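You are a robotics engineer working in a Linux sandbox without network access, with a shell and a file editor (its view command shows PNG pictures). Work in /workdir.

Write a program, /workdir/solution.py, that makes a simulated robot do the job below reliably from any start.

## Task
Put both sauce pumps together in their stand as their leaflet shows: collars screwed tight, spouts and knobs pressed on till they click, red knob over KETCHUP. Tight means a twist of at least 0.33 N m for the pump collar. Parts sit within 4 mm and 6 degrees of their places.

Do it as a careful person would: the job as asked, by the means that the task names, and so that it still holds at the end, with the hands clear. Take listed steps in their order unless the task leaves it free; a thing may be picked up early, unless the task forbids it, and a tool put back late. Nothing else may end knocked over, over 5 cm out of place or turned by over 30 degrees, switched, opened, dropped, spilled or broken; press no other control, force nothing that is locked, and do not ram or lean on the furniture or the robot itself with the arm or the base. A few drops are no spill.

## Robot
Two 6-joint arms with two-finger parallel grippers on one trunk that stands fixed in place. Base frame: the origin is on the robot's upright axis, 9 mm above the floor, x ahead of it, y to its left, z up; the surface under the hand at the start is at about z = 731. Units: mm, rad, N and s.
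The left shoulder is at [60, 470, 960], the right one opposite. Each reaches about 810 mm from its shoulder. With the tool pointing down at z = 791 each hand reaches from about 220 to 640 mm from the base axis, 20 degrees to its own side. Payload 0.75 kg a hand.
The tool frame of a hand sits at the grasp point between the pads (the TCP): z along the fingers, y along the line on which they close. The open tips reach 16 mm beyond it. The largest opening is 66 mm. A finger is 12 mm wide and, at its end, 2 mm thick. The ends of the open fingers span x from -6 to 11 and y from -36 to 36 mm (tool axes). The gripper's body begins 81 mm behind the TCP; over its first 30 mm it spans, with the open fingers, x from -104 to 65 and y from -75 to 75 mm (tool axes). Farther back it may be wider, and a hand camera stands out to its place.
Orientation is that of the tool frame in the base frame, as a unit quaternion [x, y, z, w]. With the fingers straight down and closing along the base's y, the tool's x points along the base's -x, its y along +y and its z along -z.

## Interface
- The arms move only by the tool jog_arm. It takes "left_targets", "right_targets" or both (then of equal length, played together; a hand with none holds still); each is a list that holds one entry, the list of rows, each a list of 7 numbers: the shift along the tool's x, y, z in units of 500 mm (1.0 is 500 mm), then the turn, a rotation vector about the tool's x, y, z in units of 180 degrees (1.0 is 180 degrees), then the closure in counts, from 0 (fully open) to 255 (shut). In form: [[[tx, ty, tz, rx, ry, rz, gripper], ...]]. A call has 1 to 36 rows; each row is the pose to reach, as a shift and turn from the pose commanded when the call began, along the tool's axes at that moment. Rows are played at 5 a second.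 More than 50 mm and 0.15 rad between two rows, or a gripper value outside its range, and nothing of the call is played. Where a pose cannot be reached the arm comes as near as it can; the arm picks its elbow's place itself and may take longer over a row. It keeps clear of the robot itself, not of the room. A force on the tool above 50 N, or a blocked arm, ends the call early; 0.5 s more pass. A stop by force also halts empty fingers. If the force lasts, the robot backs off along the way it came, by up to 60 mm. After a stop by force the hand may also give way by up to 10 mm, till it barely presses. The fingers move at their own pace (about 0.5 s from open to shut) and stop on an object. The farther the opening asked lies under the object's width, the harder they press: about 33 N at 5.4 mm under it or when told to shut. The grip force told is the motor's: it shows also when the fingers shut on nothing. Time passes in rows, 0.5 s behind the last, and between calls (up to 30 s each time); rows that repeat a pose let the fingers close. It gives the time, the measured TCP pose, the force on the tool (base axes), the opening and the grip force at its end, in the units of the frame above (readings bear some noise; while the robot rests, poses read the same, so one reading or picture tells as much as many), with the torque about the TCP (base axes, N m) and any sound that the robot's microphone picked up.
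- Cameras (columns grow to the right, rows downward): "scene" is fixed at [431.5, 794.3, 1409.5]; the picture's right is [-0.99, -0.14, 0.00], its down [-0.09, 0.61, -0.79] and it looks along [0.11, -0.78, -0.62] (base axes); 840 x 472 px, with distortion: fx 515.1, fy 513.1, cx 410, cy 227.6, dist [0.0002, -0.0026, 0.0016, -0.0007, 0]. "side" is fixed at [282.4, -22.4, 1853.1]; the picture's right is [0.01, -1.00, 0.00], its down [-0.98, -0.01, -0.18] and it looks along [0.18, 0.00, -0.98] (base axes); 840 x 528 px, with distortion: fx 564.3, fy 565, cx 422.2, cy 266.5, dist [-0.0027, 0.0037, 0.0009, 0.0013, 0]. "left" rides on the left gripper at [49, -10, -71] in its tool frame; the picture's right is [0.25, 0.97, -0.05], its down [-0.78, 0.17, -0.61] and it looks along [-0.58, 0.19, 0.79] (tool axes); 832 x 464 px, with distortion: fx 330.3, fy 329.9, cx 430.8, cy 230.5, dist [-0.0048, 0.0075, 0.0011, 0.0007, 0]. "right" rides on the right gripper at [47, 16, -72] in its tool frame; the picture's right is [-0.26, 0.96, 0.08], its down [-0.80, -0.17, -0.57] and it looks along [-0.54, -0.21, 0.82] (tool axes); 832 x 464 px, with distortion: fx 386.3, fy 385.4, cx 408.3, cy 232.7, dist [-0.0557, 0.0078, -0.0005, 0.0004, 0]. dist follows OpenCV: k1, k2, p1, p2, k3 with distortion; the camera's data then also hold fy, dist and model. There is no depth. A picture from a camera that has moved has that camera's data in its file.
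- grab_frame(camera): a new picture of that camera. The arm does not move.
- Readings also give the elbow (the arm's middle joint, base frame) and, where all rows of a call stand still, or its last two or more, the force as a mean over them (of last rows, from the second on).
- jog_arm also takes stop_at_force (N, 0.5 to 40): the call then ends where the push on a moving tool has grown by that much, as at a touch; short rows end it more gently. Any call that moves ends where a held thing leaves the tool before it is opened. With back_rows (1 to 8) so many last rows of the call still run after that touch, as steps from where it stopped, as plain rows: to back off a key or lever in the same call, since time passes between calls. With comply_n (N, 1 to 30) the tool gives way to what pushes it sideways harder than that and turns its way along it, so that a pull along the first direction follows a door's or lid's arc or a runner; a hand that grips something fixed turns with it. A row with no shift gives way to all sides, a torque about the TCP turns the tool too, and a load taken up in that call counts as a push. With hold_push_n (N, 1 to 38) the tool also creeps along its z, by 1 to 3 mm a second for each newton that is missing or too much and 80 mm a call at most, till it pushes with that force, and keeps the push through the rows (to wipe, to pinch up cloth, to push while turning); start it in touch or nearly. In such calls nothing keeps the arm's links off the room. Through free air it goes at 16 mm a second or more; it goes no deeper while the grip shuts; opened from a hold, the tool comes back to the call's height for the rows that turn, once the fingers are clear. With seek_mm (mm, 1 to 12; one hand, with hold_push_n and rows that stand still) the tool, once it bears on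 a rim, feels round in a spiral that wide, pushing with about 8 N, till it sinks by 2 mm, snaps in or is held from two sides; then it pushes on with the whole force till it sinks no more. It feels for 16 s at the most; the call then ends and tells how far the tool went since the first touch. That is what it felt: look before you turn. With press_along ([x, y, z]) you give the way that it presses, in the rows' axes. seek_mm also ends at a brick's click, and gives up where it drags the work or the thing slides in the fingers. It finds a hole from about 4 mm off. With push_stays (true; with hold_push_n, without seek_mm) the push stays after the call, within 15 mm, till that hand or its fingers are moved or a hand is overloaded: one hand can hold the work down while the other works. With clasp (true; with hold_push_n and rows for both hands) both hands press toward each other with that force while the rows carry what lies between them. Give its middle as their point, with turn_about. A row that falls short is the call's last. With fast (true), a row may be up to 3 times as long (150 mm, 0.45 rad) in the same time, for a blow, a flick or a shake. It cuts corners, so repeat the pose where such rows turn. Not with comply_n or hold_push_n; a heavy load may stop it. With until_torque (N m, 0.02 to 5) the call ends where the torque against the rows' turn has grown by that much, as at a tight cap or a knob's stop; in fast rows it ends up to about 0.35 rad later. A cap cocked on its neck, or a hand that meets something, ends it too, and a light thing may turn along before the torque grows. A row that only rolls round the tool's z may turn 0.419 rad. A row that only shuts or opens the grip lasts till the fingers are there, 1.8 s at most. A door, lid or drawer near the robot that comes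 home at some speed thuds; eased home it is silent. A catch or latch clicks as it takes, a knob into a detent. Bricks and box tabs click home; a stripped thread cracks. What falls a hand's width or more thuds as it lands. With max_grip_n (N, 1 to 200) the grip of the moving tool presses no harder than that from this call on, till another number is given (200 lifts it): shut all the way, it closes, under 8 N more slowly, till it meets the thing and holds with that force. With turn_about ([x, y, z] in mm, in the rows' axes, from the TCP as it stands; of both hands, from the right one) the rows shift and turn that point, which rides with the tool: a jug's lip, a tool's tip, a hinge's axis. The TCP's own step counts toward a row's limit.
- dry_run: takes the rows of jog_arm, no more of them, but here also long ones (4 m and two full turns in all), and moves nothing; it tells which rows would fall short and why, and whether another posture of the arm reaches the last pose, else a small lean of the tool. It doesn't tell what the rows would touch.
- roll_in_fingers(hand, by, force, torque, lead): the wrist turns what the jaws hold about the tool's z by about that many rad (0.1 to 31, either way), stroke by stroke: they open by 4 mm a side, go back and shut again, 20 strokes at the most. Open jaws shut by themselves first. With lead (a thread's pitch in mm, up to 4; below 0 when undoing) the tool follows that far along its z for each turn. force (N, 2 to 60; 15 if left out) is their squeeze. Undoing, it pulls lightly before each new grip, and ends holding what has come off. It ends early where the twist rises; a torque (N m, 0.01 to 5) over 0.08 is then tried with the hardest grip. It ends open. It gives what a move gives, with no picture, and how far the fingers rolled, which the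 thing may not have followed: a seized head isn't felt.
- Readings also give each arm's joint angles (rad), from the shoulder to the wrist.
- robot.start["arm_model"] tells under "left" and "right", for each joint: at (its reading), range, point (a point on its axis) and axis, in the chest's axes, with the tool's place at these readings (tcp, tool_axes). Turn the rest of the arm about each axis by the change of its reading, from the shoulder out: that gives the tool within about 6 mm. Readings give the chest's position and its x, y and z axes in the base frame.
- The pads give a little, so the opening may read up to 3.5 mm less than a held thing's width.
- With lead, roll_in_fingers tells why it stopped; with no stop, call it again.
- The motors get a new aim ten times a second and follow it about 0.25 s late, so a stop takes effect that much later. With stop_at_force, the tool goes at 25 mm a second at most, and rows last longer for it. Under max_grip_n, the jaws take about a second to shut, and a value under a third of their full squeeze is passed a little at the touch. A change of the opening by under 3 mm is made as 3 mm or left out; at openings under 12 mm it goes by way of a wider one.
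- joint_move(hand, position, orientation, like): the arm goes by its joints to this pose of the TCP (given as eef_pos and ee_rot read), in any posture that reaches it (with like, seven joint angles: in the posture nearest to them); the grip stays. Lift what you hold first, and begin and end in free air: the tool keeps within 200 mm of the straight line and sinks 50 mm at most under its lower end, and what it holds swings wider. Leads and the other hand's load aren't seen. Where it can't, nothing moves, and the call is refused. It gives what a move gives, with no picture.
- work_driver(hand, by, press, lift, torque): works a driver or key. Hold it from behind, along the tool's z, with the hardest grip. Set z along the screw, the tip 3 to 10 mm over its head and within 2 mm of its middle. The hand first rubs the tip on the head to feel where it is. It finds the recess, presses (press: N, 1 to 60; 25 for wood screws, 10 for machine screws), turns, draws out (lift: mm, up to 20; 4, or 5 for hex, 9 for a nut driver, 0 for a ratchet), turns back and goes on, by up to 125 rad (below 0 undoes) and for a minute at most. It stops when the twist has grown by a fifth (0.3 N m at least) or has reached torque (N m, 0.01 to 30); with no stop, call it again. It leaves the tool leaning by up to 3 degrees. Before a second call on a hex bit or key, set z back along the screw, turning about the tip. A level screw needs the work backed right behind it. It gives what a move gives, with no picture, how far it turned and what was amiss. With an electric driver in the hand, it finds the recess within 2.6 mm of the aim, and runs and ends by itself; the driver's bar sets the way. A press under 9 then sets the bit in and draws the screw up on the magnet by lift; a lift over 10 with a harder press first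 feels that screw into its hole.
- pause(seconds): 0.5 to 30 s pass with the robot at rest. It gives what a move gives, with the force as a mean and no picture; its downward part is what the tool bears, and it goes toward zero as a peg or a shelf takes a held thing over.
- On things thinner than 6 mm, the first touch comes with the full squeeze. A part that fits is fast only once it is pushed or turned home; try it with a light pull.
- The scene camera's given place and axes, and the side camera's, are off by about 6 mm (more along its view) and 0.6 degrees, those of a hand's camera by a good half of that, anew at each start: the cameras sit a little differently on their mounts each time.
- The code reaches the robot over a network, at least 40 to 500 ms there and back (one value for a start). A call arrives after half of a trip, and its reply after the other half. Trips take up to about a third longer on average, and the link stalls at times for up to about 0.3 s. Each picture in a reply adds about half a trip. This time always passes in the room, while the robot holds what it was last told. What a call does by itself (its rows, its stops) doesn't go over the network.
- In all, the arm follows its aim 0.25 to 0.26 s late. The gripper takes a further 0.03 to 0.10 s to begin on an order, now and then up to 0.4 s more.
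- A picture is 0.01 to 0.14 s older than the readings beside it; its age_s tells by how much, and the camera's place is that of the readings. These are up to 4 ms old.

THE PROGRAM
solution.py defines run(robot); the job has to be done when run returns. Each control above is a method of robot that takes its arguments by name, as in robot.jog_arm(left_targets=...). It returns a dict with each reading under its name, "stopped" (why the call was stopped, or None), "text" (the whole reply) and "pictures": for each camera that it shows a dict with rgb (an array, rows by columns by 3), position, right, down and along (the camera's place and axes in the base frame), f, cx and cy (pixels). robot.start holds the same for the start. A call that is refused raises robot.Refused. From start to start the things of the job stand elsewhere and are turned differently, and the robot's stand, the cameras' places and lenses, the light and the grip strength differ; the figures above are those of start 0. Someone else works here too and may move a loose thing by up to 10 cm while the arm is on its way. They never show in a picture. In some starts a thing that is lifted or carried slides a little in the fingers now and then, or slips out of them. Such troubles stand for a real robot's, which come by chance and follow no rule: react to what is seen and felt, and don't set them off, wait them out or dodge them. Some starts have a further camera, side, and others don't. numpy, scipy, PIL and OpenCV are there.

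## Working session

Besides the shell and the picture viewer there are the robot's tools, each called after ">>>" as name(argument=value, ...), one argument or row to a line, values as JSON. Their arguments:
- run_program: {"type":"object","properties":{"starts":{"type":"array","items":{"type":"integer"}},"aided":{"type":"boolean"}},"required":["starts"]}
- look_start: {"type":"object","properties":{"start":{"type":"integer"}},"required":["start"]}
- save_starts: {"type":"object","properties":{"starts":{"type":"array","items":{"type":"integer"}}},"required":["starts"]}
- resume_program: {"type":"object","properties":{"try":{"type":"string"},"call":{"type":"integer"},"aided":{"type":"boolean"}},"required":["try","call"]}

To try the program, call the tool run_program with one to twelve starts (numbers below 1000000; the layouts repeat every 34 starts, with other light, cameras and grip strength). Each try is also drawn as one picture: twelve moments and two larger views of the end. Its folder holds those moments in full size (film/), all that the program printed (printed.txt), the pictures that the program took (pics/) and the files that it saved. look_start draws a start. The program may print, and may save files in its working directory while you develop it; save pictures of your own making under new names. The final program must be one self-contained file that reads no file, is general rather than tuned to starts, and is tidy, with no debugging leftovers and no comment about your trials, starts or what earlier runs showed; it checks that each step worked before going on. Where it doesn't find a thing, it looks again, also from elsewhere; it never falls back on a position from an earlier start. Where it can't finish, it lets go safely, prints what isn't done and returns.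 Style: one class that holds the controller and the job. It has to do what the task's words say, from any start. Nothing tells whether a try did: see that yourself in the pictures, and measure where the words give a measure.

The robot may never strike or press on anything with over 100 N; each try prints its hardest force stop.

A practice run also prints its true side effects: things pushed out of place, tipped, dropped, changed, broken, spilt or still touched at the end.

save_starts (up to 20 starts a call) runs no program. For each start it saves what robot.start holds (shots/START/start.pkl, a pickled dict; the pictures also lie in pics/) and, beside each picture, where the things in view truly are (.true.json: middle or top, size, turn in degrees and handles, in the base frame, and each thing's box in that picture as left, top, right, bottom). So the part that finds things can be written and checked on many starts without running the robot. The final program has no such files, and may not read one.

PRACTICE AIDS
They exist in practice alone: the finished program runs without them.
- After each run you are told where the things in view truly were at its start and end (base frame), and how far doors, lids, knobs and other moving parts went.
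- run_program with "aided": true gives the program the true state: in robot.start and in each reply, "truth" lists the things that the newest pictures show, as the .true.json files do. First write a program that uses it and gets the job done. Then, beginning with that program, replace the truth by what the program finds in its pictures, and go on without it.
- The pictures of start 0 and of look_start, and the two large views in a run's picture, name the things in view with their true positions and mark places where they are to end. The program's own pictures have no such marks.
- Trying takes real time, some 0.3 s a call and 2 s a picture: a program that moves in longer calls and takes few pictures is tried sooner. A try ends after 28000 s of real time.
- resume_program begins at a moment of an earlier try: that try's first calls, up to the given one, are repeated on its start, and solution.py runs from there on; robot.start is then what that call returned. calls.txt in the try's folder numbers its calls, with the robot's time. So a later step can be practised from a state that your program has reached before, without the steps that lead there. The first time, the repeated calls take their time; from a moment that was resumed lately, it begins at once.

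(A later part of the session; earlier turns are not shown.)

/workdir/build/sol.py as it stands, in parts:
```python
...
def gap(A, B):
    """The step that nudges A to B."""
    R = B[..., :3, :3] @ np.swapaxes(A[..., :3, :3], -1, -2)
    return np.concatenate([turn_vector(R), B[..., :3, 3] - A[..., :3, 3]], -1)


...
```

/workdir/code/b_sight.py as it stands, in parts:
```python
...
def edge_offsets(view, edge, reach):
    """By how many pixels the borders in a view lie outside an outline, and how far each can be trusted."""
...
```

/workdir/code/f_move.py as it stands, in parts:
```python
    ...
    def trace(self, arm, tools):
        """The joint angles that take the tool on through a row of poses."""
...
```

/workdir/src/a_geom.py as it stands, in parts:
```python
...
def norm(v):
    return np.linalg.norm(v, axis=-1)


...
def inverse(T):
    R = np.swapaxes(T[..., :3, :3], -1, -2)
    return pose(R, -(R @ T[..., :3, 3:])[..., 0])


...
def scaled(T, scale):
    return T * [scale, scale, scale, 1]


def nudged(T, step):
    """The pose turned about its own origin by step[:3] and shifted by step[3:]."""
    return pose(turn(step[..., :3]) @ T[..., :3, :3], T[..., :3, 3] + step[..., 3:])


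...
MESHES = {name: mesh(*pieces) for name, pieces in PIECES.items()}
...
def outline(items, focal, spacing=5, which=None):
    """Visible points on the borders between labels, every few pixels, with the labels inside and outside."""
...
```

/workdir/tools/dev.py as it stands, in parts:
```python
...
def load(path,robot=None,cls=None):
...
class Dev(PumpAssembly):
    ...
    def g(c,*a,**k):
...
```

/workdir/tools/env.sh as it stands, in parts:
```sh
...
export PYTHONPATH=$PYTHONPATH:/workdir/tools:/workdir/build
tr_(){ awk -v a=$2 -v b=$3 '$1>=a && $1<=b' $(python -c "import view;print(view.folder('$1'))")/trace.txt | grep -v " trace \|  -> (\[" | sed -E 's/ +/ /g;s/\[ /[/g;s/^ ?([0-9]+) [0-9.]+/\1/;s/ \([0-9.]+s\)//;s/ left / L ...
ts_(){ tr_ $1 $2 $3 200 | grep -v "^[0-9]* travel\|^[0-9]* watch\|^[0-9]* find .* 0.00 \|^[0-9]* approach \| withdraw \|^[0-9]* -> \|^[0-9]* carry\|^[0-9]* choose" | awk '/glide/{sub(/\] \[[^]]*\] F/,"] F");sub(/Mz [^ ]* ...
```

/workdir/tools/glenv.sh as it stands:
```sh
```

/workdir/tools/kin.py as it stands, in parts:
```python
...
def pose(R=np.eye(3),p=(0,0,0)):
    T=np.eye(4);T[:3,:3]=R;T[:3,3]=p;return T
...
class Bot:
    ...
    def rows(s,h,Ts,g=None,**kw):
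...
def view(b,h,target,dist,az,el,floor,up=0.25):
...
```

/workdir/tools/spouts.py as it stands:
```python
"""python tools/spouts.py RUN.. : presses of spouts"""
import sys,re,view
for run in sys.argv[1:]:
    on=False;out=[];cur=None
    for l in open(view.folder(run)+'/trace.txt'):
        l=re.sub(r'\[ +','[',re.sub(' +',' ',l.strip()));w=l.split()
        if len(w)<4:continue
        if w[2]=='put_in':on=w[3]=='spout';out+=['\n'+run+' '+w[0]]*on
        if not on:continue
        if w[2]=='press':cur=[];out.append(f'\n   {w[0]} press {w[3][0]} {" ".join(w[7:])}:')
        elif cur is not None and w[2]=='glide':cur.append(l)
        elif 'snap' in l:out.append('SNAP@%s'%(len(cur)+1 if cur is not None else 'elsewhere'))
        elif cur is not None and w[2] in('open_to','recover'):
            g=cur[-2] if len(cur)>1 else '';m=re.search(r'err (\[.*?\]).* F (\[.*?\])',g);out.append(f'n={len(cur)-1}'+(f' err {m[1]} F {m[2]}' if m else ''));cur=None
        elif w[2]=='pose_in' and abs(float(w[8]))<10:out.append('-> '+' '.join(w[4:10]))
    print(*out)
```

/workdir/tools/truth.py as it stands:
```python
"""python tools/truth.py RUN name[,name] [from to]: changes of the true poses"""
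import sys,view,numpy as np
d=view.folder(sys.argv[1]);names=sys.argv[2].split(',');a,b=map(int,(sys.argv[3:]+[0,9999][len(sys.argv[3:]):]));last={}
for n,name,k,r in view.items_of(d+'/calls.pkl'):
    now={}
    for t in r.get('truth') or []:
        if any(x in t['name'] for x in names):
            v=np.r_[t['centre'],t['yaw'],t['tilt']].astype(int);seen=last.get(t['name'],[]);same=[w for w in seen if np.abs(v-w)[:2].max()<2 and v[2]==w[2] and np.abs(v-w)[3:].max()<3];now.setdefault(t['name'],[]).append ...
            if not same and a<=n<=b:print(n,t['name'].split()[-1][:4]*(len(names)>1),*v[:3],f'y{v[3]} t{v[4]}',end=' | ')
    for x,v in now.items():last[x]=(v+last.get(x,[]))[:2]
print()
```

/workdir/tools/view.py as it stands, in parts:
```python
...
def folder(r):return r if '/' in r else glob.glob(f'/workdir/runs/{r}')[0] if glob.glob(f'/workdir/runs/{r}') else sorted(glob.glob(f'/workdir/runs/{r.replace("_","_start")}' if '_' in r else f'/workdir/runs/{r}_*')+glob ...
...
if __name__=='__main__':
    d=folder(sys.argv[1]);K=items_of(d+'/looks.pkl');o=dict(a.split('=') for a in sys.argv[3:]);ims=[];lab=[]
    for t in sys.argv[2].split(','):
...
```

View /workdir/v/a.png

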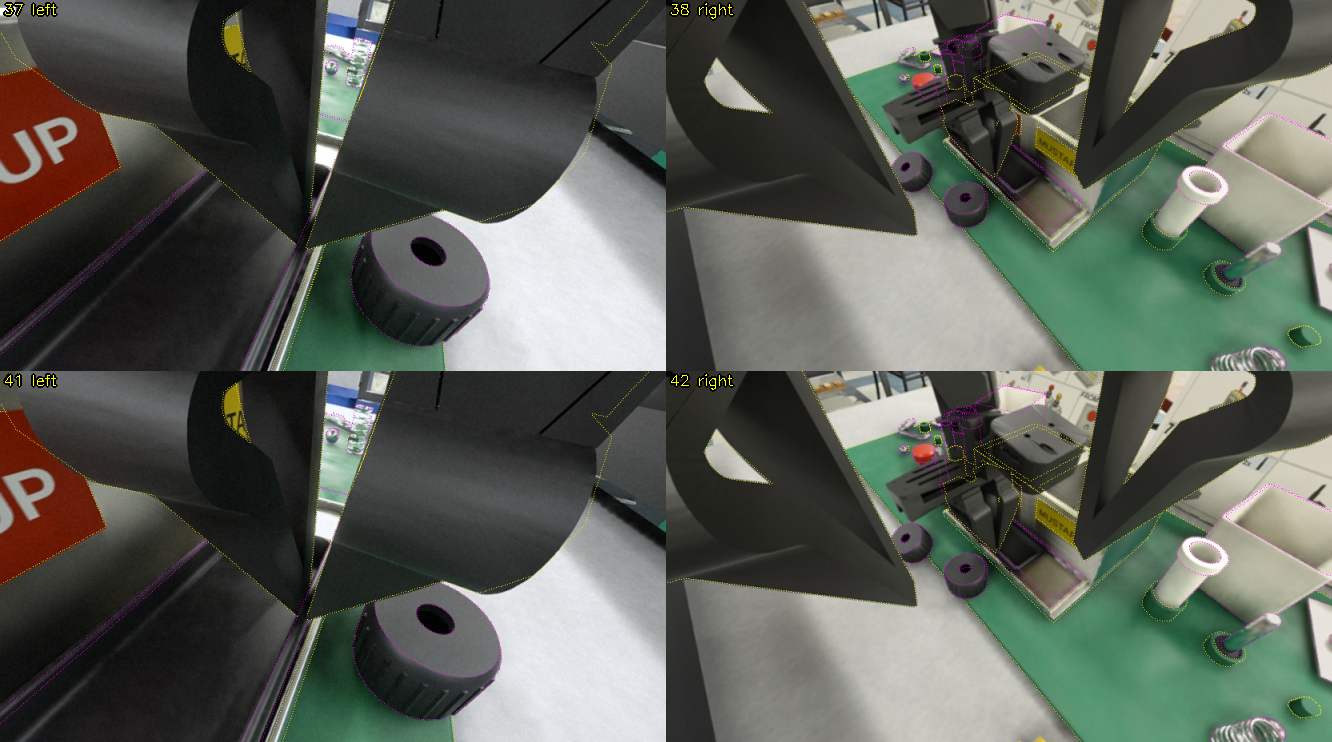

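```bash
cd /workdir && . tools/env.sh && ts_ 025_153 440 530 140 | head -75
```

```text
440 look R L stand 0.87 plu34:0.78 held [608.7 -119.5 877.5] tilt 0.3 yaw 32.0
441 glide R [607.2 -120.5 939.7] t30 a32 err [-0.4 -0.6 -2. ] F [13.5 8. 0.3] w 10.0
442 glide R [607.2 -120.5 939.7] t30 a32 err [-0.3 -0.2 -0.7] F [4. 2. -2.3] w 10.0
444 look R L stand 0.87 plu34:0.79 held [607.8 -120.3 876.1] tilt 0.0 yaw 32.2
445 glide R [607.1 -120.5 929.4] t30 a32 err [0.9 0.6 3. ] F [0.3 -0.6 3.4] w 10.0
447 look R L stand 0.84 bar30:0.52 plu34:0.69 held [608.6 -119.5 869.7] tilt 0.2 yaw 32.4
447 wiggle R [607. -120.4 929.3] t30 a32
448 press R [606.6 -120.8 929.3] t31 a32 34
449 glide R [606.6 -120.8 932.8] t31 a32 err [-0.7 0.6 -0.2] F [10.3 7.6 3.7] w 10.0
450 glide R [606.6 -120.8 932.6] t31 a32 err [-0.7 0.3 -0.5] F [-1.8 -0.8 12.5] w 10.0
451 glide R [606.6 -120.8 932.1] t31 a32 err [-0.6 0.4 -1.2] F [1.6 2.3 17.9] w 10.0
452 glide R [606.6 -120.8 930.9] t31 a32 err [-2.1 -0.7 -0.6] F [9.2 6.3 18.6] w 10.0
453 glide R [606.6 -120.8 930.3] t31 a32 err [-3. -0.2 -9.8] F [-6.3 -4.2 22.7] w 10.0
454 glide R [606.6 -120.8 920.5] t31 a32 err [-0.1 0.8 -0.5] F [10.8 6.9 0.2] w 10.0 [0. 0. 0.]
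456 look R L stand 0.74 lid28:0.16 bar30:0.17 plu34:0.61 held [610.3 -117.2 857.5] tilt 4.3 yaw 32.3
456 press R [603.7 -122.8 901. ] t31 a32 34
457 glide R [603.7 -122.8 919.8] t31 a32 err [0.1 1. 0. ] F [10. 6.9 2.3] w 10.0
458 glide R [603.7 -122.8 919.8] t31 a32 err [-1. -0. -0.1] F [4. 3.3 6.6] w 10.0
459 glide R [603.7 -122.8 919.7] t31 a32 err [-0.7 0.2 -0.9] F [-5.8 -4.4 16.8] w 10.0
460 glide R [603.7 -122.8 918.9] t31 a32 err [-1.8 -0.6 -0.5] F [7.4 5.2 18.5] w 10.0
461 glide R [603.7 -122.8 918.3] t31 a32 err [-2.6 -1.1 -8.8] F [-4.5 -2.7 24.5] w 10.0
462 glide R [603.7 -122.8 904.5] t31 a32 err [-3.7 -2.2 -5.7] F [1.8 0.6 30.4] w 10.0
463 glide R [603.7 -122.8 898.9] t31 a32 err [-1.8 -0.1 1.4] F [-0.1 0.1 0.4] w 10.0 [0. 0. 0.]
464 open_to R 27.77 -> 27.8
465 glide R [594. -128.6 941.1] t31 a32 err [0.6 -0.4 -1.1] F [10.7 5.7 -1.2] w 27.8
465 check_seat plunger#34 R left
467 look R L stand 0.86 plu34:0.89
467 pose_in plunger [4.4 -6. 0. -1. -0.4 -1.2] 0.8888888888888888
467 real 23.4
467 put_in collar 1
467 pose_in collar [-0.2 0.1 -0. -102.9 115.4 -106.7] None
467 plan collar#36 arr(1, 4, 4) 4 -> {cost=2.50 arm=left grip=44 spot=None} 
467 pick L collar#36 44
469 hop L [495.5 -10.9 899.1] t61 a-40 err [-2.7 -6.3 -6.6] 
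471 look L stand 0.79 pan23:0.35 col36:1.00
472 glide L [500.5 91. 789.3] t50 a-10 err [-1. -1.1 0.1] F [-3.3 4.2 3.6] w 61.8
473 look L stand 0.64 sta1:0.41 pan23:0.18 col36:1.00
474 glide L [507.2 90. 774.9] t50 a-10 err [-0.5 -0.5 0.2] F [-4.4 3.5 4.5] w 61.8
475 open_to L 0.00 -> 43.2
476 glide L [507.2 90. 809.9] t50 a-10 err [-0.2 0.1 -1.3] F [3. -3.5 -6. ] w 43.2
477 look L stand 0.76 pan23:0.19 col36:0.68 held [511.5 89.5 786.1] tilt 0.5 yaw -9.9
477 insert L collar#1
477 park right
479 REFUSED joint_move it found no way there; nothing moved
479 xx hop Refused('it found no way there; nothing moved')
484 look L R stand 0.83 col36:0.79 held [611.1 -16.3 924.3] tilt 0.5 yaw -43.7
485 glide L [600.3 -20. 912. ] t50 a-44 err [1.3 0.1 1.6] F [2.4 -0.6 2.2] w 43.2
486 glide L [600.3 -20. 912. ] t50 a-44 err [0.6 0.7 0.3] F [12.6 -9.8 -2.2] w 43.2
488 look L R stand 0.84 plu34:0.43 col36:0.65 held [604.8 -22.6 889.7] tilt 0.2 yaw -43.9
489 glide L [603.1 -16.8 901.8] t50 a-44 err [-1.4 -2.1 -0.3] F [0.5 -0.8 2.4] w 43.2
491 look L R stand 0.82 bar29:0.59 col36:0.66 held [605.2 -22.3 879.1] tilt 0.1 yaw -44.1
492 glide L [604.7 -15.3 899. ] t50 a-44 err [-3. -2.4 -3.3] F [-6.3 4.4 1.8] w 43.2
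493 glide L [604.7 -15.3 899. ] t50 a-44 err [-2.4 -2. -2.6] F [4.8 -5.3 -3.5] w 43.2
494 glide L [604.7 -15.3 899. ] t50 a-44 err [-1.2 -3.1 2.8] F [5.8 -6.1 -2.9] w 43.2
495 glide L [604.7 -15.3 899. ] t50 a-44 err [-1.6 -2.7 1.7] F [-6.2 4.9 1.6] w 43.2
497 look L R stand 0.81 bar29:0.14 col36:0.62 held [607. -21.3 878.4] tilt 0.3 yaw -43.9
498 glide L [604.7 -15.3 899.1] t50 a-44 err [-0.9 -1.1 0.5] F [11.9 -9. -1.4] w 43.2
499 glide L [604.7 -15.3 899.1] t50 a-44 err [-1.8 -1.3 -0.4] F [6. -6.1 -0.2] w 43.2
500 glide L [604.7 -15.3 899.1] t50 a-44 err [-1.7 -1.5 0. ] F [-7.5 5.4 1.4] w 43.2
501 glide L [604.7 -15.3 899.1] t50 a-44 err [-1.7 -1.7 -0.9] F [-8.8 6.9 1. ] w 43.2
503 look L R stand 0.82 bar29:0.36 col36:0.72 held [606.6 -20.5 875.8] tilt 0.1 yaw -43.8
504 glide L [604.7 -15.3 899.1] t50 a-44 err [-1.6 -0.6 -0.8] F [4.3 -5.1 -2.8] w 43.2
505 glide L [604.7 -15.3 899.1] t50 a-44 err [-1.3 -0.7 -1.8] F [-10.1 7.9 0. ] w 43.2
506 glide L [604.7 -15.3 899.1] t50 a-44 err [-0.4 -0.8 0.9] F [-0.3 -0.5 -0.3] w 43.2
507 glide L [604.7 -15.3 899.1] t50 a-44 err [-0.7 -0.6 -1.2] F [7.5 -8.1 -0.1] w 43.2
509 look L R stand 0.79 bar29:0.24 col36:0.74 held [607.9 -18.9 875.5] tilt 0.1 yaw -43.6
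510 glide L [606. -13.9 888.9] t50 a-44 err [-0.8 -3.6 6.9] F [2. -3.4 7.7] w 43.2
510 wiggle L [605.7 -13.5 890.7] t51 a-44
513 look L R stand 0.74 lid27:0.52 plu34:0.49 col36:0.74 held [607.4 -20. 873. ] tilt 1.3 yaw -44.2
514 glide L [604.6 -15.2 899.3] t50 a-44 err [-0.5 0.5 -0.6] F [-10.5 7. 0.7] w 43.2
516 look L R stand 0.81 bar29:0.22 col36:0.74 held [607.5 -18.2 876. ] tilt 0.3 yaw -43.8
517 glide L [605.8 -13.7 889.1] t50 a-44 err [-0.9 -2.9 6.7] F [1.8 -3.5 6.4] w 43.2
517 wiggle L [605.6 -13.5 890.8] t51 a-44
520 look L R stand 0.70 lid27:0.28 plu34:0.57 col36:0.71 held [607.8 -21.2 873. ] tilt 1.3 yaw -44.5
521 glide L [604.3 -15.1 899.4] t50 a-44 err [-0.3 -0.2 -0.8] F [-10.7 9. 0.3] w 43.2
```

```bash
cd /workdir && . tools/env.sh && python tools/view.py 025_153 483,484,487,488,490,491,508,509,512,513,519,520 zoom=held r=50 px=300 cols=4 mode=o 2>&1 | tail -2; python tools/truth.py 025_153 collar,plunger,barrel,lid 478 520 | cut -c1-600 | head -12
```

```text
479 coll 557 -14 956 y-163 t23 | 480 coll 568 -60 946 y180 t18 | 481 coll 613 -14 938 y-179 t0 | 485 coll 608 -20 905 y-179 t0 | 486 coll 607 -20 903 y-179 t1 | 489 coll 608 -20 892 y-180 t0 | 492 coll 608 -18 887 y-180 t1 | 493 coll 608 -18 888 y-180 t1 | 494 barr 611 -14 830 y92 t3 | 494 plun 610 -17 874 y-35 t6 | 494 coll 610 -19 893 y-179 t0 | 495 coll 609 -18 892 y-179 t0 | 498 barr 611 -15 831 y92 t4 | 498 coll 610 -17 890 y-180 t1 | 500 barr 611 -15 830 y92 t3 | 501 coll 609 -18 889 y-179 t1 | 504 barr 611 -15 831 y91 t4 | 505 coll 610 -17 888 y-179 t1 | 506 plun 610 -16 875 y-36 t3 | 5
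```

View /workdir/v/a.png

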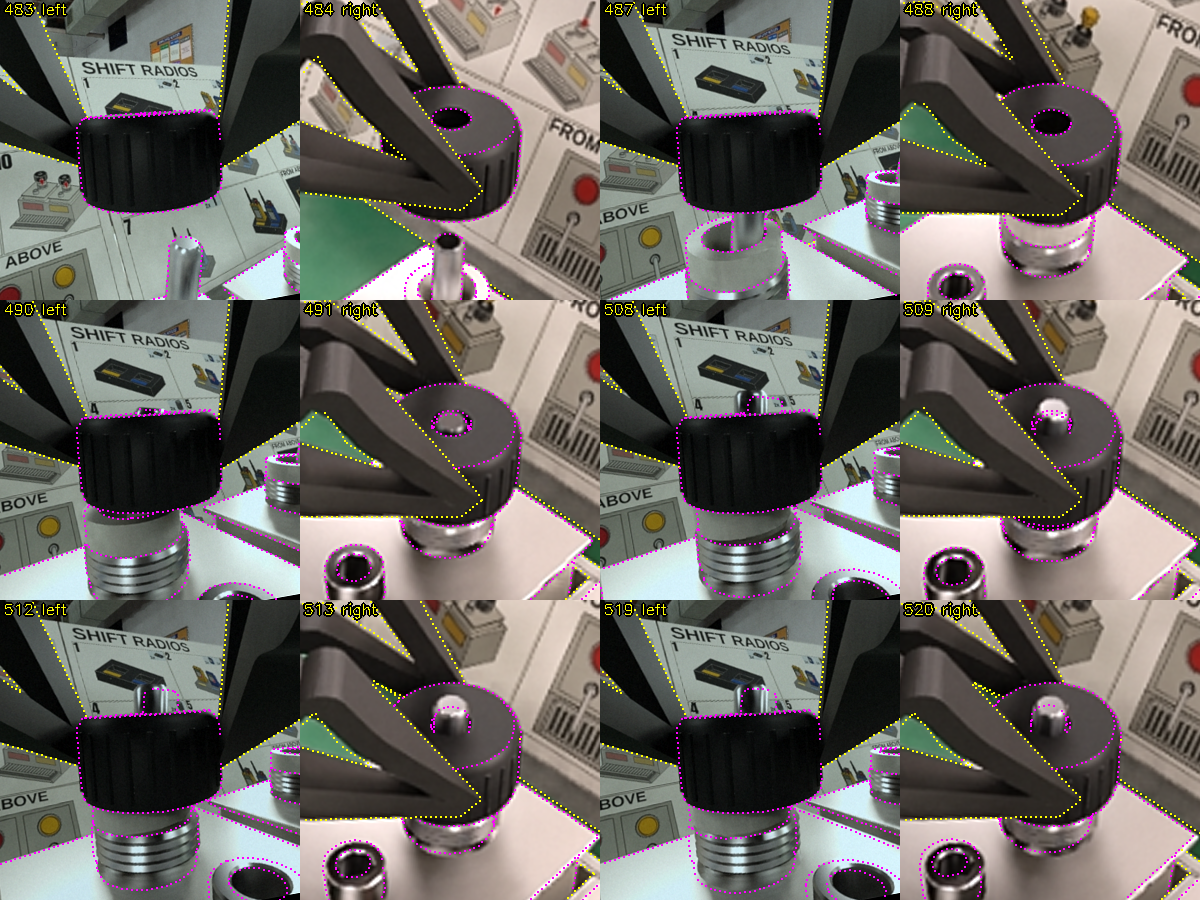

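```bash
cd /workdir && . tools/env.sh && cat > tools/plungers.py <<'EOF'
"""python tools/plungers.py RUN.. : presses of plungers"""
import sys,re,view
for run in sys.argv[1:]:
    on=False;out=[];cur=None
    for l in open(view.folder(run)+'/trace.txt'):
        l=re.sub(r'\[ +','[',re.sub(' +',' ',l.strip()));w=l.split()
        if len(w)<4:continue
        if w[2]=='put_in':on=w[3]=='plunger';out+=['\n'+run+' '+w[0]]*on
        if not on:continue
        if w[2]=='press':cur=[];out.append(f'| {w[0]} press {w[3][0]} {" ".join(w[-3:-1])}:')
        elif cur is not None and w[2]=='glide':
            m=re.search(r'err \[(.*?)\].* F \[(.*?)\]',l);e=[float(x) for x in m[1].split()];out.append('%.0f'%float(m[2].split()[2])+('(%.0f,%.0f,%.0f)'%tuple(e) if max(map(abs,e))>2 else ''))
        elif cur is not None and w[2] in('open_to','recover','look'):cur=None
        if w[2]=='pose_in':
            v=[float(x) for x in re.search(r'\[(.*?)\]',l)[1].split()]
            if abs(v[3])<10:out.append('=> %.0f,%.0f deg z%.1f'%(v[0],v[1],v[5]))
    print(*out,end='')
print()
EOF
python tools/plungers.py 021_71 021_75 022_66 024_137 024_139 024_145 025_151 025_153; python tools/truth.py 025_153 plunger 380 482 | cut -c1-1500
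```

```text
021_71 426 | 454 press l t77 a-58: 5(-1,-0,-4) 6(-1,-0,-3) 5(-1,0,-3) 6(-1,1,-3) 3 => 1,-0 deg z1.1 
021_71 463 | 485 press r t40 a36: 1(-1,-1,-3) 4(-1,-1,-6) 6(-1,-1,-5) 7(-1,-1,-3) -1 => 0,-0 deg z-1.9
021_75 426 | 452 press l t40 a-39: 2(-2,1,-4) 4(-2,1,-6) 3(-1,0,-4) 6(-1,1,-2) 1 => 0,-0 deg z-1.6 
021_75 461 | 482 press r t41 a35: 3(-1,0,-2) 7 8(0,1,3) 10(1,1,4) 6 10(-4,-3,-14) 18(-2,-2,-6) -0 => 2,-2 deg z0.4
024_137 367 | 387 press r t51 a48: 2(-1,-0,-5) 4(-1,-0,-5) 5(-2,0,-6) 3 2 => 0,-0 deg z-0.7 
024_137 396 | 416 press r t30 a32: 1 6(-1,-1,-7) 9 8(-2,-1,-10) 8 1 => -0,0 deg z-1.1
024_139 396 | 416 press l t80 a-57: 3 10(-0,1,-7) 2 | 421 press l t80 a-57: 2 8 10 18(-2,3,-23) 4 => -2,-1 deg z0.8 
024_139 430 | 450 press r t41 a31: 3 8(-1,-1,-8) -1 | 455 press r t41 a31: 6 12 9(-2,-2,-20) 14(-3,-2,-0) -0 => 0,-2 deg z-0.4
024_145 407 | 428 press r t31 a42: 4 8(-1,-1,-5) 1 | 433 press r t31 a42: 3 8 13(-0,-0,-12) 14 17(-1,-1,-6) -1 => 0,-0 deg z-0.7 
024_145 443 | 469 press r t10 a33: 4(-0,1,-2) 6(-1,0,5) 8(-1,0,-5) 10 9(-1,-0,-7) 8 0 => 1,-1 deg z0.4
025_151 394 | 416 press l t70 a-34: -1 12(-0,-0,-6) -4 | 421 press l t70 a-34: 8 11 9 14(-2,1,-26) 4 => -1,-1 deg z0.0 
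025_151 430 | 450 press r t21 a28: 3 3(-2,-1,0) 14(-2,-1,-6) 1 | 456 press r t20 a28: 4 9 13 19(-1,-1,-3) 18(-1,-1,5) 18(-6,-4,-27) 1 => 3,-3 deg z1.6
025_153 387 | 405 press r t41 a46: 4 7 15(-2,0,-6) 1 | 411 press r t41 a46: 4 12 19 20 26(-2,-1,-4) 29(-4,-4,-20) -0(-4,2,2) => 5,-4 deg z-1.3 
025_153 422 | 448 press r t31 a32: 4 12 18 19(-2,-1,-1) 23(-3,-0,-10) 0 | 456 press r t31 a32: 2 7 17 18 24(-3,-1,-9) 30(-4,-2,-6) 0 => 4,-6 deg z-1.2
395  433 59 820 y-4 t0 | 397  611 -20 924 y-36 t1 | 401  612 -20 909 y-37 t0 | 404  613 -18 905 y-37 t0 | 405  611 -19 905 y-37 t1 | 408  609 -21 900 y-37 t0 | 409  611 -20 900 y-37 t1 | 415  610 -21 899 y-37 t2 | 416  609 -21 896 y-37 t2 | 417  608 -23 873 y-36 t8 | 418  609 -17 874 y-36 t9 | 419  609 -17 873 y-36 t8 | 429  438 -203 822 y-39 t1 | 431  610 -117 923 y-87 t1 | 435  610 -116 912 y-88 t1 | 436  611 -118 910 y-88 t0 | 437  612 -117 913 y-88 t0 | 441  610 -118 910 y-88 t1 | 442  610 -118 912 y-88 t0 | 445  611 -117 905 y-88 t0 | 449  609 -117 905 y-88 t1 | 451  609 -117 904 y-88 t0 | 452  608 -118 903 y-88 t2 | 453  607 -118 894 y-87 t3 | 454  611 -116 893 y-87 t5 | 457  608 -118 893 y-87 t5 | 459  607 -119 892 y-87 t4 | 461  606 -120 883 y-86 t8 | 462  605 -121 874 y-86 t11 | 463  608 -118 875 y-86 t12 | 464  608 -118 874 y-86 t11 | 
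```

```bash
cd /workdir && . tools/env.sh && cat code/c_arms.py | sed -n 1,200p | grep -n -A14 "STIFFNESS =\|^def sag_and_play" | cut -c1-170; cat > tools/raw.py <<'EOF'
"""python tools/raw.py RUN a b : commanded and read tool positions"""
import sys,pickle,view
from dev import *
f=open(view.folder(sys.argv[1])+'/calls.pkl','rb');a,b=map(int,sys.argv[2:4]);aim={};t=0
while True:
    try:n,name,k,r=pickle.load(f)
    except EOFError:break
    h=None
    if name=='joint_move':h=k['hand'];aim[h]=pose(Rotation.from_quat(k['orientation']).as_matrix(),k['position'])
    if name=='jog_arm':
        h='left' if 'left_targets' in k else 'right';rows=k[h+'_targets'][0];row=np.array(rows[-1])
        if h in aim:aim[h]=aim[h]@nudged(np.eye(4),np.r_[row[3:6]*np.pi,row[:3]*500])
    if h and a<=n<=b:
        T=pose(Rotation.from_quat(r[h+'_ee_rot']).as_matrix(),r[h+'_eef_pos']);g=gap(T,aim[h])
        print(n,h[0],len(rows),'%.1fs'%(r['time']-t),'at',T[:3,3],'aim-at',g[3:],np.degrees(g[:3]),'F',r[h+'_contact_force'],[l for l in r['text'].split('\n') if ':' not in l or l.split(':')[0].split('_')[0] not in('left','right','time','chest position','chest axes')][:2])
    t=r.get('time',t)
EOF
python tools/raw.py 025_153 412 419;python tools/raw.py 025_153 457 463
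```

```text
11:STIFFNESS = np.array([65, 240, 235, 58, 78, 30]) * 1000.
12-MIRROR = np.diag([1., -1, 1, 1])
13-DOWN = np.diag([-1., 1, -1])
14-
15-
16-def links(shoulder, q):
17-    """Poses of the upper arm, the forearm, the rolled forearm and the tool at joint angles q (..., 6)."""
18-    upper = pose(about(Z, q[..., 0]) @ about(Y, q[..., 1]), shoulder)
19-    fore = upper @ pose(about(Y, q[..., 2] - np.pi / 2), UPPER_ARM)
20-    rolled = fore @ pose(about(X, q[..., 3]), FOREARM * X)
21-    tool = rolled @ pose(about(Y, q[..., 4]) @ about(X, q[..., 5])) @ pose(about(Y, np.pi / 2), HAND * X)
22-    return upper, fore, rolled, tool
23-
24-
25-def joints(shoulder, T, near=np.zeros(6)):
--
49:def sag_and_play(q):
50-    """How far the joints hang beyond their aim by their weight, and how far friction holds them back."""
51-    upper, fore, rolled, tool = links(np.zeros(3), q)
52-    hand = .08 * tool[..., :3, 2]
53-    forearm = hand + .452 * fore[..., :3, 0]
54-    whole = forearm + .00261 * fore[..., :3, 3]
55-    load = np.stack([9.81 * (np.cross(Z, lever) * axis).sum(-1) for lever, axis in (
56-        (whole, Z), (whole, upper[..., :3, 1]), (forearm, upper[..., :3, 1]), (hand, fore[..., :3, 0]),
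57-        (hand, rolled[..., :3, 1]), (hand, Z))], -1)
58-    return ((load * [0, .123, .11, 1.2, .5, 0] + [0, .1, 0, 0, 0, 0]) * DEG,
59-            (np.abs(load) * [0, .06, 0, 0, 0, 0] + [.24, .15, .37, .12, .1, .12]) * DEG)
60-
61-
62-def joint_line(stops, step=.025):
63-    """Joint angles every few steps on straight lines through some stops."""
412 r 2 2.2s at [610.6 -23.2 933. ] aim-at [0.9 0.7 4.1] [ 0.  -0.4  0.1] F [1.1, -0.3, 3.8] ["right joints allow a turn about the tool's z of: [3.316, -2.793]"]
413 r 3 1.2s at [610.7 -23.1 932.2] aim-at [ -4.5  -0.3 -16.7] [-1.6  1.6  0.4] F [-1.8, -1.7, 12.4] ["right joints allow a turn about the tool's z of: [3.316, -2.793]"]
414 r 2 1.0s at [611.  -22.8 932. ] aim-at [ -6.   -5.  -33.5] [-2.8  3.1  0.2] F [3.8, 2.7, 18.9] ["right joints allow a turn about the tool's z of: [3.316, -2.793]"]
415 r 2 1.1s at [609.6 -23.8 932. ] aim-at [ -8.7  -7.3 -36.3] [-3.5  3.6  0.3] F [9.5, 7.8, 19.9] ["right joints allow a turn about the tool's z of: [3.316, -2.793]"]
416 r 3 1.2s at [609.2 -24.1 928.3] aim-at [-14.2  -8.4 -66.8] [-5.2  6.   0.7] F [-12.8, -10.9, 25.6] ["right joints allow a turn about the tool's z of: [3.316, -2.793]"]
417 r 4 1.5s at [607.6 -26.5 903.7] aim-at [-12.2 -12.2 -55.9] [-4.4  5.1  0.3] F [7.8, 6.4, 29.0] ["right joints allow a turn about the tool's z of: [3.316, -2.793]"]
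418 r 4 1.4s at [607.4 -21.6 905.8] aim-at [ 4.5  2.8 31.3] [ 2.2 -2.8 -0.2] F [7.9, 5.9, -0.2] ["right joints allow a turn about the tool's z of: [3.316, -2.793]"]
419 r 2 1.3s at [609.4 -20.8 907.6] aim-at [ 2.5  2.  29.5] [ 1.6 -2.2 -0.1] F [7.3, 5.2, 0.1] ["right joints allow a turn about the tool's z of: [3.316, -2.793]"]
457 r 4 2.8s at [ 606.8 -120.   924.2] aim-at [ 1.  -3.6 16.6] [ 0.8 -1.  -0.2] F [10.0, 6.9, 2.3] ["right joints allow a turn about the tool's z of: [2.967, -2.967]"]
458 r 3 1.2s at [ 605.7 -121.   924.1] aim-at [-0.9 -4.1  3.2] [-0.3  0.2 -0.2] F [4.0, 3.3, 6.6] ["right joints allow a turn about the tool's z of: [2.967, -2.967]"]
459 r 3 1.3s at [ 606.  -120.7  923.2] aim-at [ -5.9  -5.  -27.1] [-1.9  2.7  0.1] F [-5.8, -4.4, 16.8] ["right joints allow a turn about the tool's z of: [2.967, -2.967]"]
460 r 3 1.2s at [ 604.9 -121.5  922.7] aim-at [ -8.7  -9.4 -29.5] [-2.5  3.6 -0.2] F [7.4, 5.2, 18.5] ["right joints allow a turn about the tool's z of: [2.967, -2.967]"]
461 r 3 1.3s at [ 604.2 -122.   913.8] aim-at [-13.1  -9.5 -49.3] [-3.5  5.4 -0. ] F [-4.5, -2.7, 24.5] ["right joints allow a turn about the tool's z of: [2.967, -2.967]"]
462 r 4 1.4s at [ 603.2 -123.1  903.1] aim-at [-14.8 -12.9 -56.9] [-3.6  5.7 -0.2] F [1.8, 0.6, 30.4] ["right joints allow a turn about the tool's z of: [2.967, -2.967]"]
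463 r 4 1.5s at [ 605.1 -121.2  904.6] aim-at [ 3.9  1.2 16.6] [ 1.  -1.9  0.1] F [-0.1, 0.1, 0.4] ["right joints allow a turn about the tool's z of: [2.967, -2.967]"]
```

```bash
cd /workdir && . tools/env.sh && python tools/spouts.py 025_151 | cut -c1-170; grep -h point_ahead runs/025_start151/trace.txt | tr -s ' ' | cut -c1-60 | tr '\n' '|'; echo; ts_ 025_151 60 135 140 | grep -B12 -A8 " xx insert" | head -40; tail -n 3 /tmp/train11.log
```

```text
025_151 753 
   790 press r t92 a53 10: n=3 err [-0.7 0.7 -0.7] F [-5.6 -3.8 11.8] -> [0.7 -5. -1.3 0.1 -0.6 1.9] 
   813 press r t30 a-4 46: SNAP@5 n=5 err [-0.6 -0.4 -1.1] F [2.3 1.7 27.8] -> [0.4 -0.6 1.8 0.2 0.2 0.1] 
025_151 823 
   844 press r t90 a84 10: n=1 err [-1.5 -0.6 -6. ] F [-8.3 -0.7 4.7] -> [-1. -3.8 -3.9 -0.1 -0.5 1.3] 
   863 press r t9 a-4 46: SNAP@3 n=3 err [-0.2 -0.6 -1.1] F [-1.3 -0.3 11.8] -> [-0.9 0.2 0.2 0.2 -1.9 -1.4]
 790 1446.2 point_ahead -1.3 [-1.9 0.8] 0.5052631578947369| 810 1482.1 point_ahead -3.9 [ 0.8 -4.6] 0.5280898876404494| 813 1486.9 point_ahead -0.3 [ 0.1 -0.6] 0.43617021276595747| 844 1533.4 point_ahead -0.7 [-0.1 0.7] 0.4155844155844156| 860 1567.0 point_ahead -8.0 [ 0.2 -4.4] 0.6590909090909091| 863 1572.9 point_ahead -0.2 [-0.5 -0.7] 0.5795454545454546|
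15543 [0.9175 0.6964] 4032
16044 [0.937  0.6863] 4140
16540 [0.952  0.6869] 4256
```

```bash
cd /workdir && . tools/env.sh && ts_ 025_151 40 160 140 | grep -B7 -A12 " xx pick" | head -30; cat code/b_sight.py | sed -n 45,107p
```

```text
73 look L stand 0.78 jar25:0.99 jar26:0.50 bar29:0.00
74 glide L [643.4 59.8 864.7] t55 a-72 err [0.3 -0. -0.2] F [-12. 5.9 2.4] w 13.8
75 look L stand 0.51 sta1:0.41 jar25:0.82 jar26:0.03 bar30:0.52
76 glide L [645.6 52.2 850.6] t55 a-71 err [-0.1 -0.9 -0.3] F [-13.4 6.5 1.6] w 13.8
77 open_to L 0.00 -> 1.8
78 glide L [645.6 52.2 885.6] t55 a-71 err [-0.4 0.7 -0.7] F [6.6 -3.4 -3.9] w 1.8
79 look L stand 0.49 jar25:0.18 jar26:0.36 bar29:0.30 held [685.6 61.9 794. ] tilt 0.2 yaw 108.9
79 xx pick RuntimeError('the jar has slid in the grip')
79 recover
79 set_down L arr(1, 4, 4)
81 hop L [571.2 90.7 982.4] t69 a-42 err [14.1 16.2 -9.3] 
83 look L stand 0.03 jar25:0.04 held [351.7 86.5 776.5] tilt 0.3 yaw 86.3
84 glide L [312.7 94.4 841. ] t55 a-94 err [-0.2 -0.1 0.4] F [-3.3 1.8 2.7] w 1.8
85 open_to L 13.46 -> 13.8
86 glide L [315. 112.8 879.5] t55 a-94 err [0.4 -0.4 0.3] F [3.8 -2.9 -3.6] w 13.8
87 look L stand 0.46 sta1:0.58 gra24:0.00 jar25:0.76 jar26:0.23 lid28:0.09 bar29:0.05 spo32:0.05 plu34:0.59 spr37:0.05 bal41:0.52
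87 find spring#37 0.42 [582.8 -362.1 792. ] tilt 105.4 yaw 107.0
87 pose_in jar [-0. -0. -89.7 -275.3 146.7 -18.2] 0.7588652482269503
87 seek lid#28
89 look scene side stand 0.72 jar25:0.67 plu34:0.56 spr38:0.35 bal42:0.41
        finer.append(x)
        x = relu(mix(x.reshape(x.shape[0] // 2, 2, x.shape[1] // 2, -1).swapaxes(1, 2)))
        x = relu(x + convolve(relu(convolve(x))))
    while finer:
        x = relu(finer.pop() + cv2.resize(mix(relu(x)), None, fx=2, fy=2))
        x = x + convolve(x)
    return cv2.resize(mix(x), None, fx=2, fy=2).argmax(2)[:height, :width].astype("u1")


def camera_pose(picture):
    axes = np.transpose([picture["right"], picture["down"], picture["along"]])
    return pose(turn(turn_vector(axes)), picture["position"])


def develop(net, picture):
    """A view: the picture as a pinhole camera would take it, with its labels."""
    rgb, focal, cx, cy = np.ascontiguousarray(picture["rgb"], "u1"), picture["f"], picture["cx"], picture["cy"]
    real, ideal = (np.array([[focal, 0, cx], [0, fy, cy], [0, 0, 1]]) for fy in (picture.get("fy", focal), focal))
    distortion = np.array(picture.get("dist", np.zeros(5)), float)
    maps = cv2.initUndistortRectifyMap(real, distortion, None, ideal, rgb.shape[1::-1], cv2.CV_32FC1)
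    rgb = cv2.remap(rgb, *maps, cv2.INTER_CUBIC, borderMode=cv2.BORDER_REPLICATE)
    quarters = round(np.arctan2(picture["right"][2], -picture["down"][2]) / (90 * DEG))
    labels = np.rot90(segment(net, np.rot90(rgb, quarters)), -quarters)
    labels = np.pad(np.where(labels == L.mustard, L.ketchup, labels)[3:-3, 3:-3], 3, constant_values=BEYOND)
    return Record(rgb=rgb, labels=labels, focal=focal, centre=np.array([cx, cy]), camera=None,
                  depth=np.broadcast_to(1e4, labels.shape))


def pixels_at(view, points):
    """The rows and columns of points (x, y) of the plane one unit before the camera."""
    column, row = np.moveaxis((points * view.focal + view.centre + .5).astype(int), -1, 0)
    return row.clip(0, view.labels.shape[0] - 1), column.clip(0, view.labels.shape[1] - 1)


def labels_at(view, points):
    return view.labels[pixels_at(view, points)]


def flattened(points):
    return points[..., :2] / np.maximum(points[..., 2:], 1)


def rays_through(view, rows, columns):
    return np.c_[(np.c_[columns, rows] - view.centre) / view.focal, np.ones(len(rows))]


def edge_offsets(view, edge, reach):
    """By how many pixels the borders in a view lie outside an outline, and how far each can be trusted."""
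    steps, each = reach[:, None] * np.linspace(-1, 1, 42), np.arange(len(reach))
    points = (edge.P[:, :2] / edge.P[:, 2:])[:, None] + edge.normal[:, None] * steps[..., None] / view.focal
    found = ALIKE[labels_at(view, points)]
    beyond = ALIKE[labels_at(view, points[:, 1:] + edge.normal[:, None] * 1.5 / view.focal)]
    inside = found == edge.inside[:, None]
    expected = (found[:, 1:] == edge.outside[:, None]) | (beyond == edge.outside[:, None])
    likely = expected | (np.maximum(beyond, found[:, 1:]) <= L.holder) & (edge.inside[:, None] > L.holder)
    middles = (steps[:, 1:] + steps[:, :-1]) / 2
    doubt = np.where(inside[:, :-1] & ~inside[:, 1:] & likely, np.abs(middles) + ~expected * reach[:, None] / 2, np.inf)
    best = doubt.argmin(1)
    trust = np.isfinite(doubt[each, best]) * np.where(expected[each, best], 1, .4)
    hidden = (found[:, 14:28] == BEYOND) | (found[:, 14:28] == L.robot) & (edge.inside[:, None] != L.robot)
    return middles[each, best], trust, hidden.any(1)
```

```bash
cd /workdir && . tools/env.sh && grep -n -A22 "^def outline" code/a_geom.py | cut -c1-170; cat > /tmp/t.py <<'EOF'
from dev import *
import view as V
def looks(run):
    f=open(V.folder(run)+'/looks.pkl','rb')
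    while True:
        try:yield pickle.load(f)
        except Exception:return
for run in sys.argv[1:]:
    out=[]
    for l in looks(run):
        if l['n']>75:break
        if l['n']<23:continue
        p=l['pic'];v=Record(labels=cv2.imdecode(l['labels'],0),focal=p['f'],centre=np.array([p['cx'],p['cy']]))
        items=[(MESHES[f[0]],scaled(inverse(l['C'])@f[1],f[2])) for f in l['frames']]
        for k,f in enumerate(l['frames']):
            if f[0] in('pan','grate') and (f[5] or norm(l['tools'].get(l['name'],[np.eye(4)])[0][:3,3]-f[1][:3,3])<90):
                e=outline(items,v.focal,9,[k]);grain=np.hypot(.6,.2*v.focal/e.P[:,2]);o,t,h=edge_offsets(v,e,4*grain+1)
                due=~h;good=due&(t>0)&(abs(o)<2*grain);M=items[k][1];ends=abs((e.P-M[:3,3])@M[:3,1])>90*f[2]**2
                if due.sum()>10:out.append(f"{l['n']}{f[0][0]}:{good.sum()}/{due.sum()},{(good&ends).sum()}/{(due&ends).sum()}")
    print(run,*out)
EOF
python /tmp/t.py 025_159 025_151 025_153 024_137 024_139 024_145 024_148
```

```text
285:def outline(items, focal, spacing=5, which=None):
286-    """Visible points on the borders between labels, every few pixels, with the labels inside and outside."""
287-    found = [np.zeros((0, 6))]
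288-    for number in range(len(items)) if which is None else which:
289-        shape, M = items[number]
290-        a, b = facing(shape, M)[shape.E[:, 2:].T]
291-        A, B = apply(M, shape.V)[shape.E[(a != b) | (a & shape.border), :2].T]
292-        ahead = np.maximum(A[:, 2], B[:, 2]) > 15
293-        if not ahead.any():
294-            continue
295-        A, B = A[ahead], B[ahead]
296-        cut = A + (B - A) * (15 - A[:, 2:]) / (B[:, 2:] - A[:, 2:] + 1e-9)
297-        A, B = np.where(A[:, 2:] < 15, cut, A), np.where(B[:, 2:] < 15, cut, B)
298-        run = B[:, :2] / B[:, 2:] - A[:, :2] / A[:, 2:]
299-        ends = np.r_[0, np.cumsum(norm(run) + 1e-9)]
300-        step = np.clip(ends[-1] / 60, 1.5 / focal, spacing / focal)
301-        marks = np.arange(step / 2, ends[-1], step)
302-        i = np.searchsorted(ends, marks) - 1
303-        t = ((marks - ends[i]) / np.diff(ends)[i])[:, None]
304-        P = A[i] + (B[i] - A[i]) * t * A[i, 2:] / (t * A[i, 2:] + (1 - t) * B[i, 2:])
305-        rows = np.c_[P, unit(run)[i, ::-1] * [1, -1], np.full(len(i), number)]
306-        found.append(rows[(np.abs(P[:, :2] / P[:, 2:]) * focal < (450, 290)).all(1)])
307-    found = np.concatenate(found)
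025_159 24p:87/125,0/13 26p:112/150,0/17 30p:113/126,0/8 34p:79/129,0/9 35p:9/62,0/16 37p:67/126,0/8 38p:10/62,0/15 41p:75/126,0/8 42p:13/59,0/14 46p:73/124,0/8 47p:9/62,0/16 50p:79/125,0/8 51p:11/56,0/15 54p:73/124,0/8 55p:13/59,0/16 58p:72/122,0/8 59p:13/58,0/17 63p:69/121,0/8 64p:8/63,0/20 67p:72/121,0/8 68p:11/58,0/16 70p:77/121,0/7 71p:10/58,0/15 73p:73/121,0/8 74p:13/61,0/16
025_151 24p:101/114,4/10 26p:140/156,36/51 30p:115/141,31/50 34p:60/112,18/29 35p:44/89,1/5 37p:65/134,21/40 38p:61/95,3/10 40p:82/132,21/45 41p:58/69,3/9 45p:95/115,5/16 48g:112/120,10/11 50g:130/140,12/14 54g:127/137,15/15 58p:38/54,0/5 58g:112/142,12/15 59g:37/54,7/14 61p:22/50,1/5 61g:116/132,11/13 62g:35/54,5/14 64p:22/29,2/4 64g:59/140,15/15 65g:29/37,8/13 69p:75/138,5/9 69g:77/81,11/11
025_153 24p:115/115,7/7 26p:133/133,8/8 30p:103/113,0/0 33p:68/114,0/0 34p:45/68,4/12 37p:64/112,0/0 38p:49/67,10/14 41p:61/111,0/0 42p:41/66,8/13 47p:35/110,0/0 48p:52/68,9/15 51p:26/111,0/0 52p:40/68,8/15 55p:71/115,0/0 56p:44/67,9/14 59p:68/115,0/0 60p:41/66,4/13 64p:60/114,0/0 65p:44/69,8/15 70p:105/113,5/6 74g:116/117,11/11
024_137 30p:140/145,36/38 34p:78/150,17/35 35p:63/97,10/21 37p:57/148,11/33 38p:58/93,17/23 40p:88/152,13/33 41p:63/92,11/23 48g:120/126,9/9 50g:139/147,12/12 54g:133/141,12/13 58g:40/93,9/12 59g:45/67,15/19 62g:49/116,9/10 63g:37/65,17/20 65p:14/61,1/4 65g:103/137,11/14 66g:50/72,11/15 70p:70/168,4/7 70g:53/128,12/12
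024_139 24p:109/114,15/15 26p:135/139,15/15 30p:123/139,8/8 33p:107/137,6/7 34p:43/65,4/7 36p:100/137,6/7 37p:42/63,6/8 40p:100/138,6/7 41p:59/63,7/9 46p:101/133,7/7 47p:45/63,7/8 52p:105/116,12/14 56g:89/91,10/10 58g:90/90,10/10 62g:75/80,12/13 67p:30/43,7/9 67g:40/78,6/10 68g:41/75,5/22 71p:19/46,4/6 71g:56/79,10/11 72g:52/67,6/12 74p:5/22,0/3 74g:44/76,10/11 75g:42/51,9/15
024_145 26p:136/160,24/39 32p:124/172,41/67 35p:124/165,53/64 36p:71/96,8/11 39p:124/164,47/59 40p:67/97,6/13 42p:132/171,51/66 43p:89/102,10/14 47p:112/122,10/14 50g:136/137,13/13 52g:110/110,14/14 56g:85/91,0/0 62p:28/70,4/8 62g:23/90,0/0 63g:30/59,5/20 66p:21/76,4/8 66g:20/98,0/0 67g:32/59,3/18 69p:20/54,1/4 69g:29/95,0/0 70g:27/39,6/15 74p:90/125,12/17 74g:83/99,10/12
024_148 24p:126/184,14/14 26p:142/170,16/16 30p:150/177,13/13 34p:122/173,12/13 35p:39/65,9/19 37p:125/170,6/13 38p:37/65,7/15 40p:125/172,11/14 41p:55/69,14/20 45p:114/161,14/15 48g:69/77,9/11 50g:88/89,11/12 54g:77/83,11/12 58p:36/49,2/5 58g:66/86,11/13 59g:33/48,6/14 61p:39/52,4/6 61g:62/85,10/12 62g:28/48,9/17 64p:3/28,0/4 64g:44/77,10/11 65g:25/35,7/14 69p:68/115,7/10 69g:67/71,11/11
```

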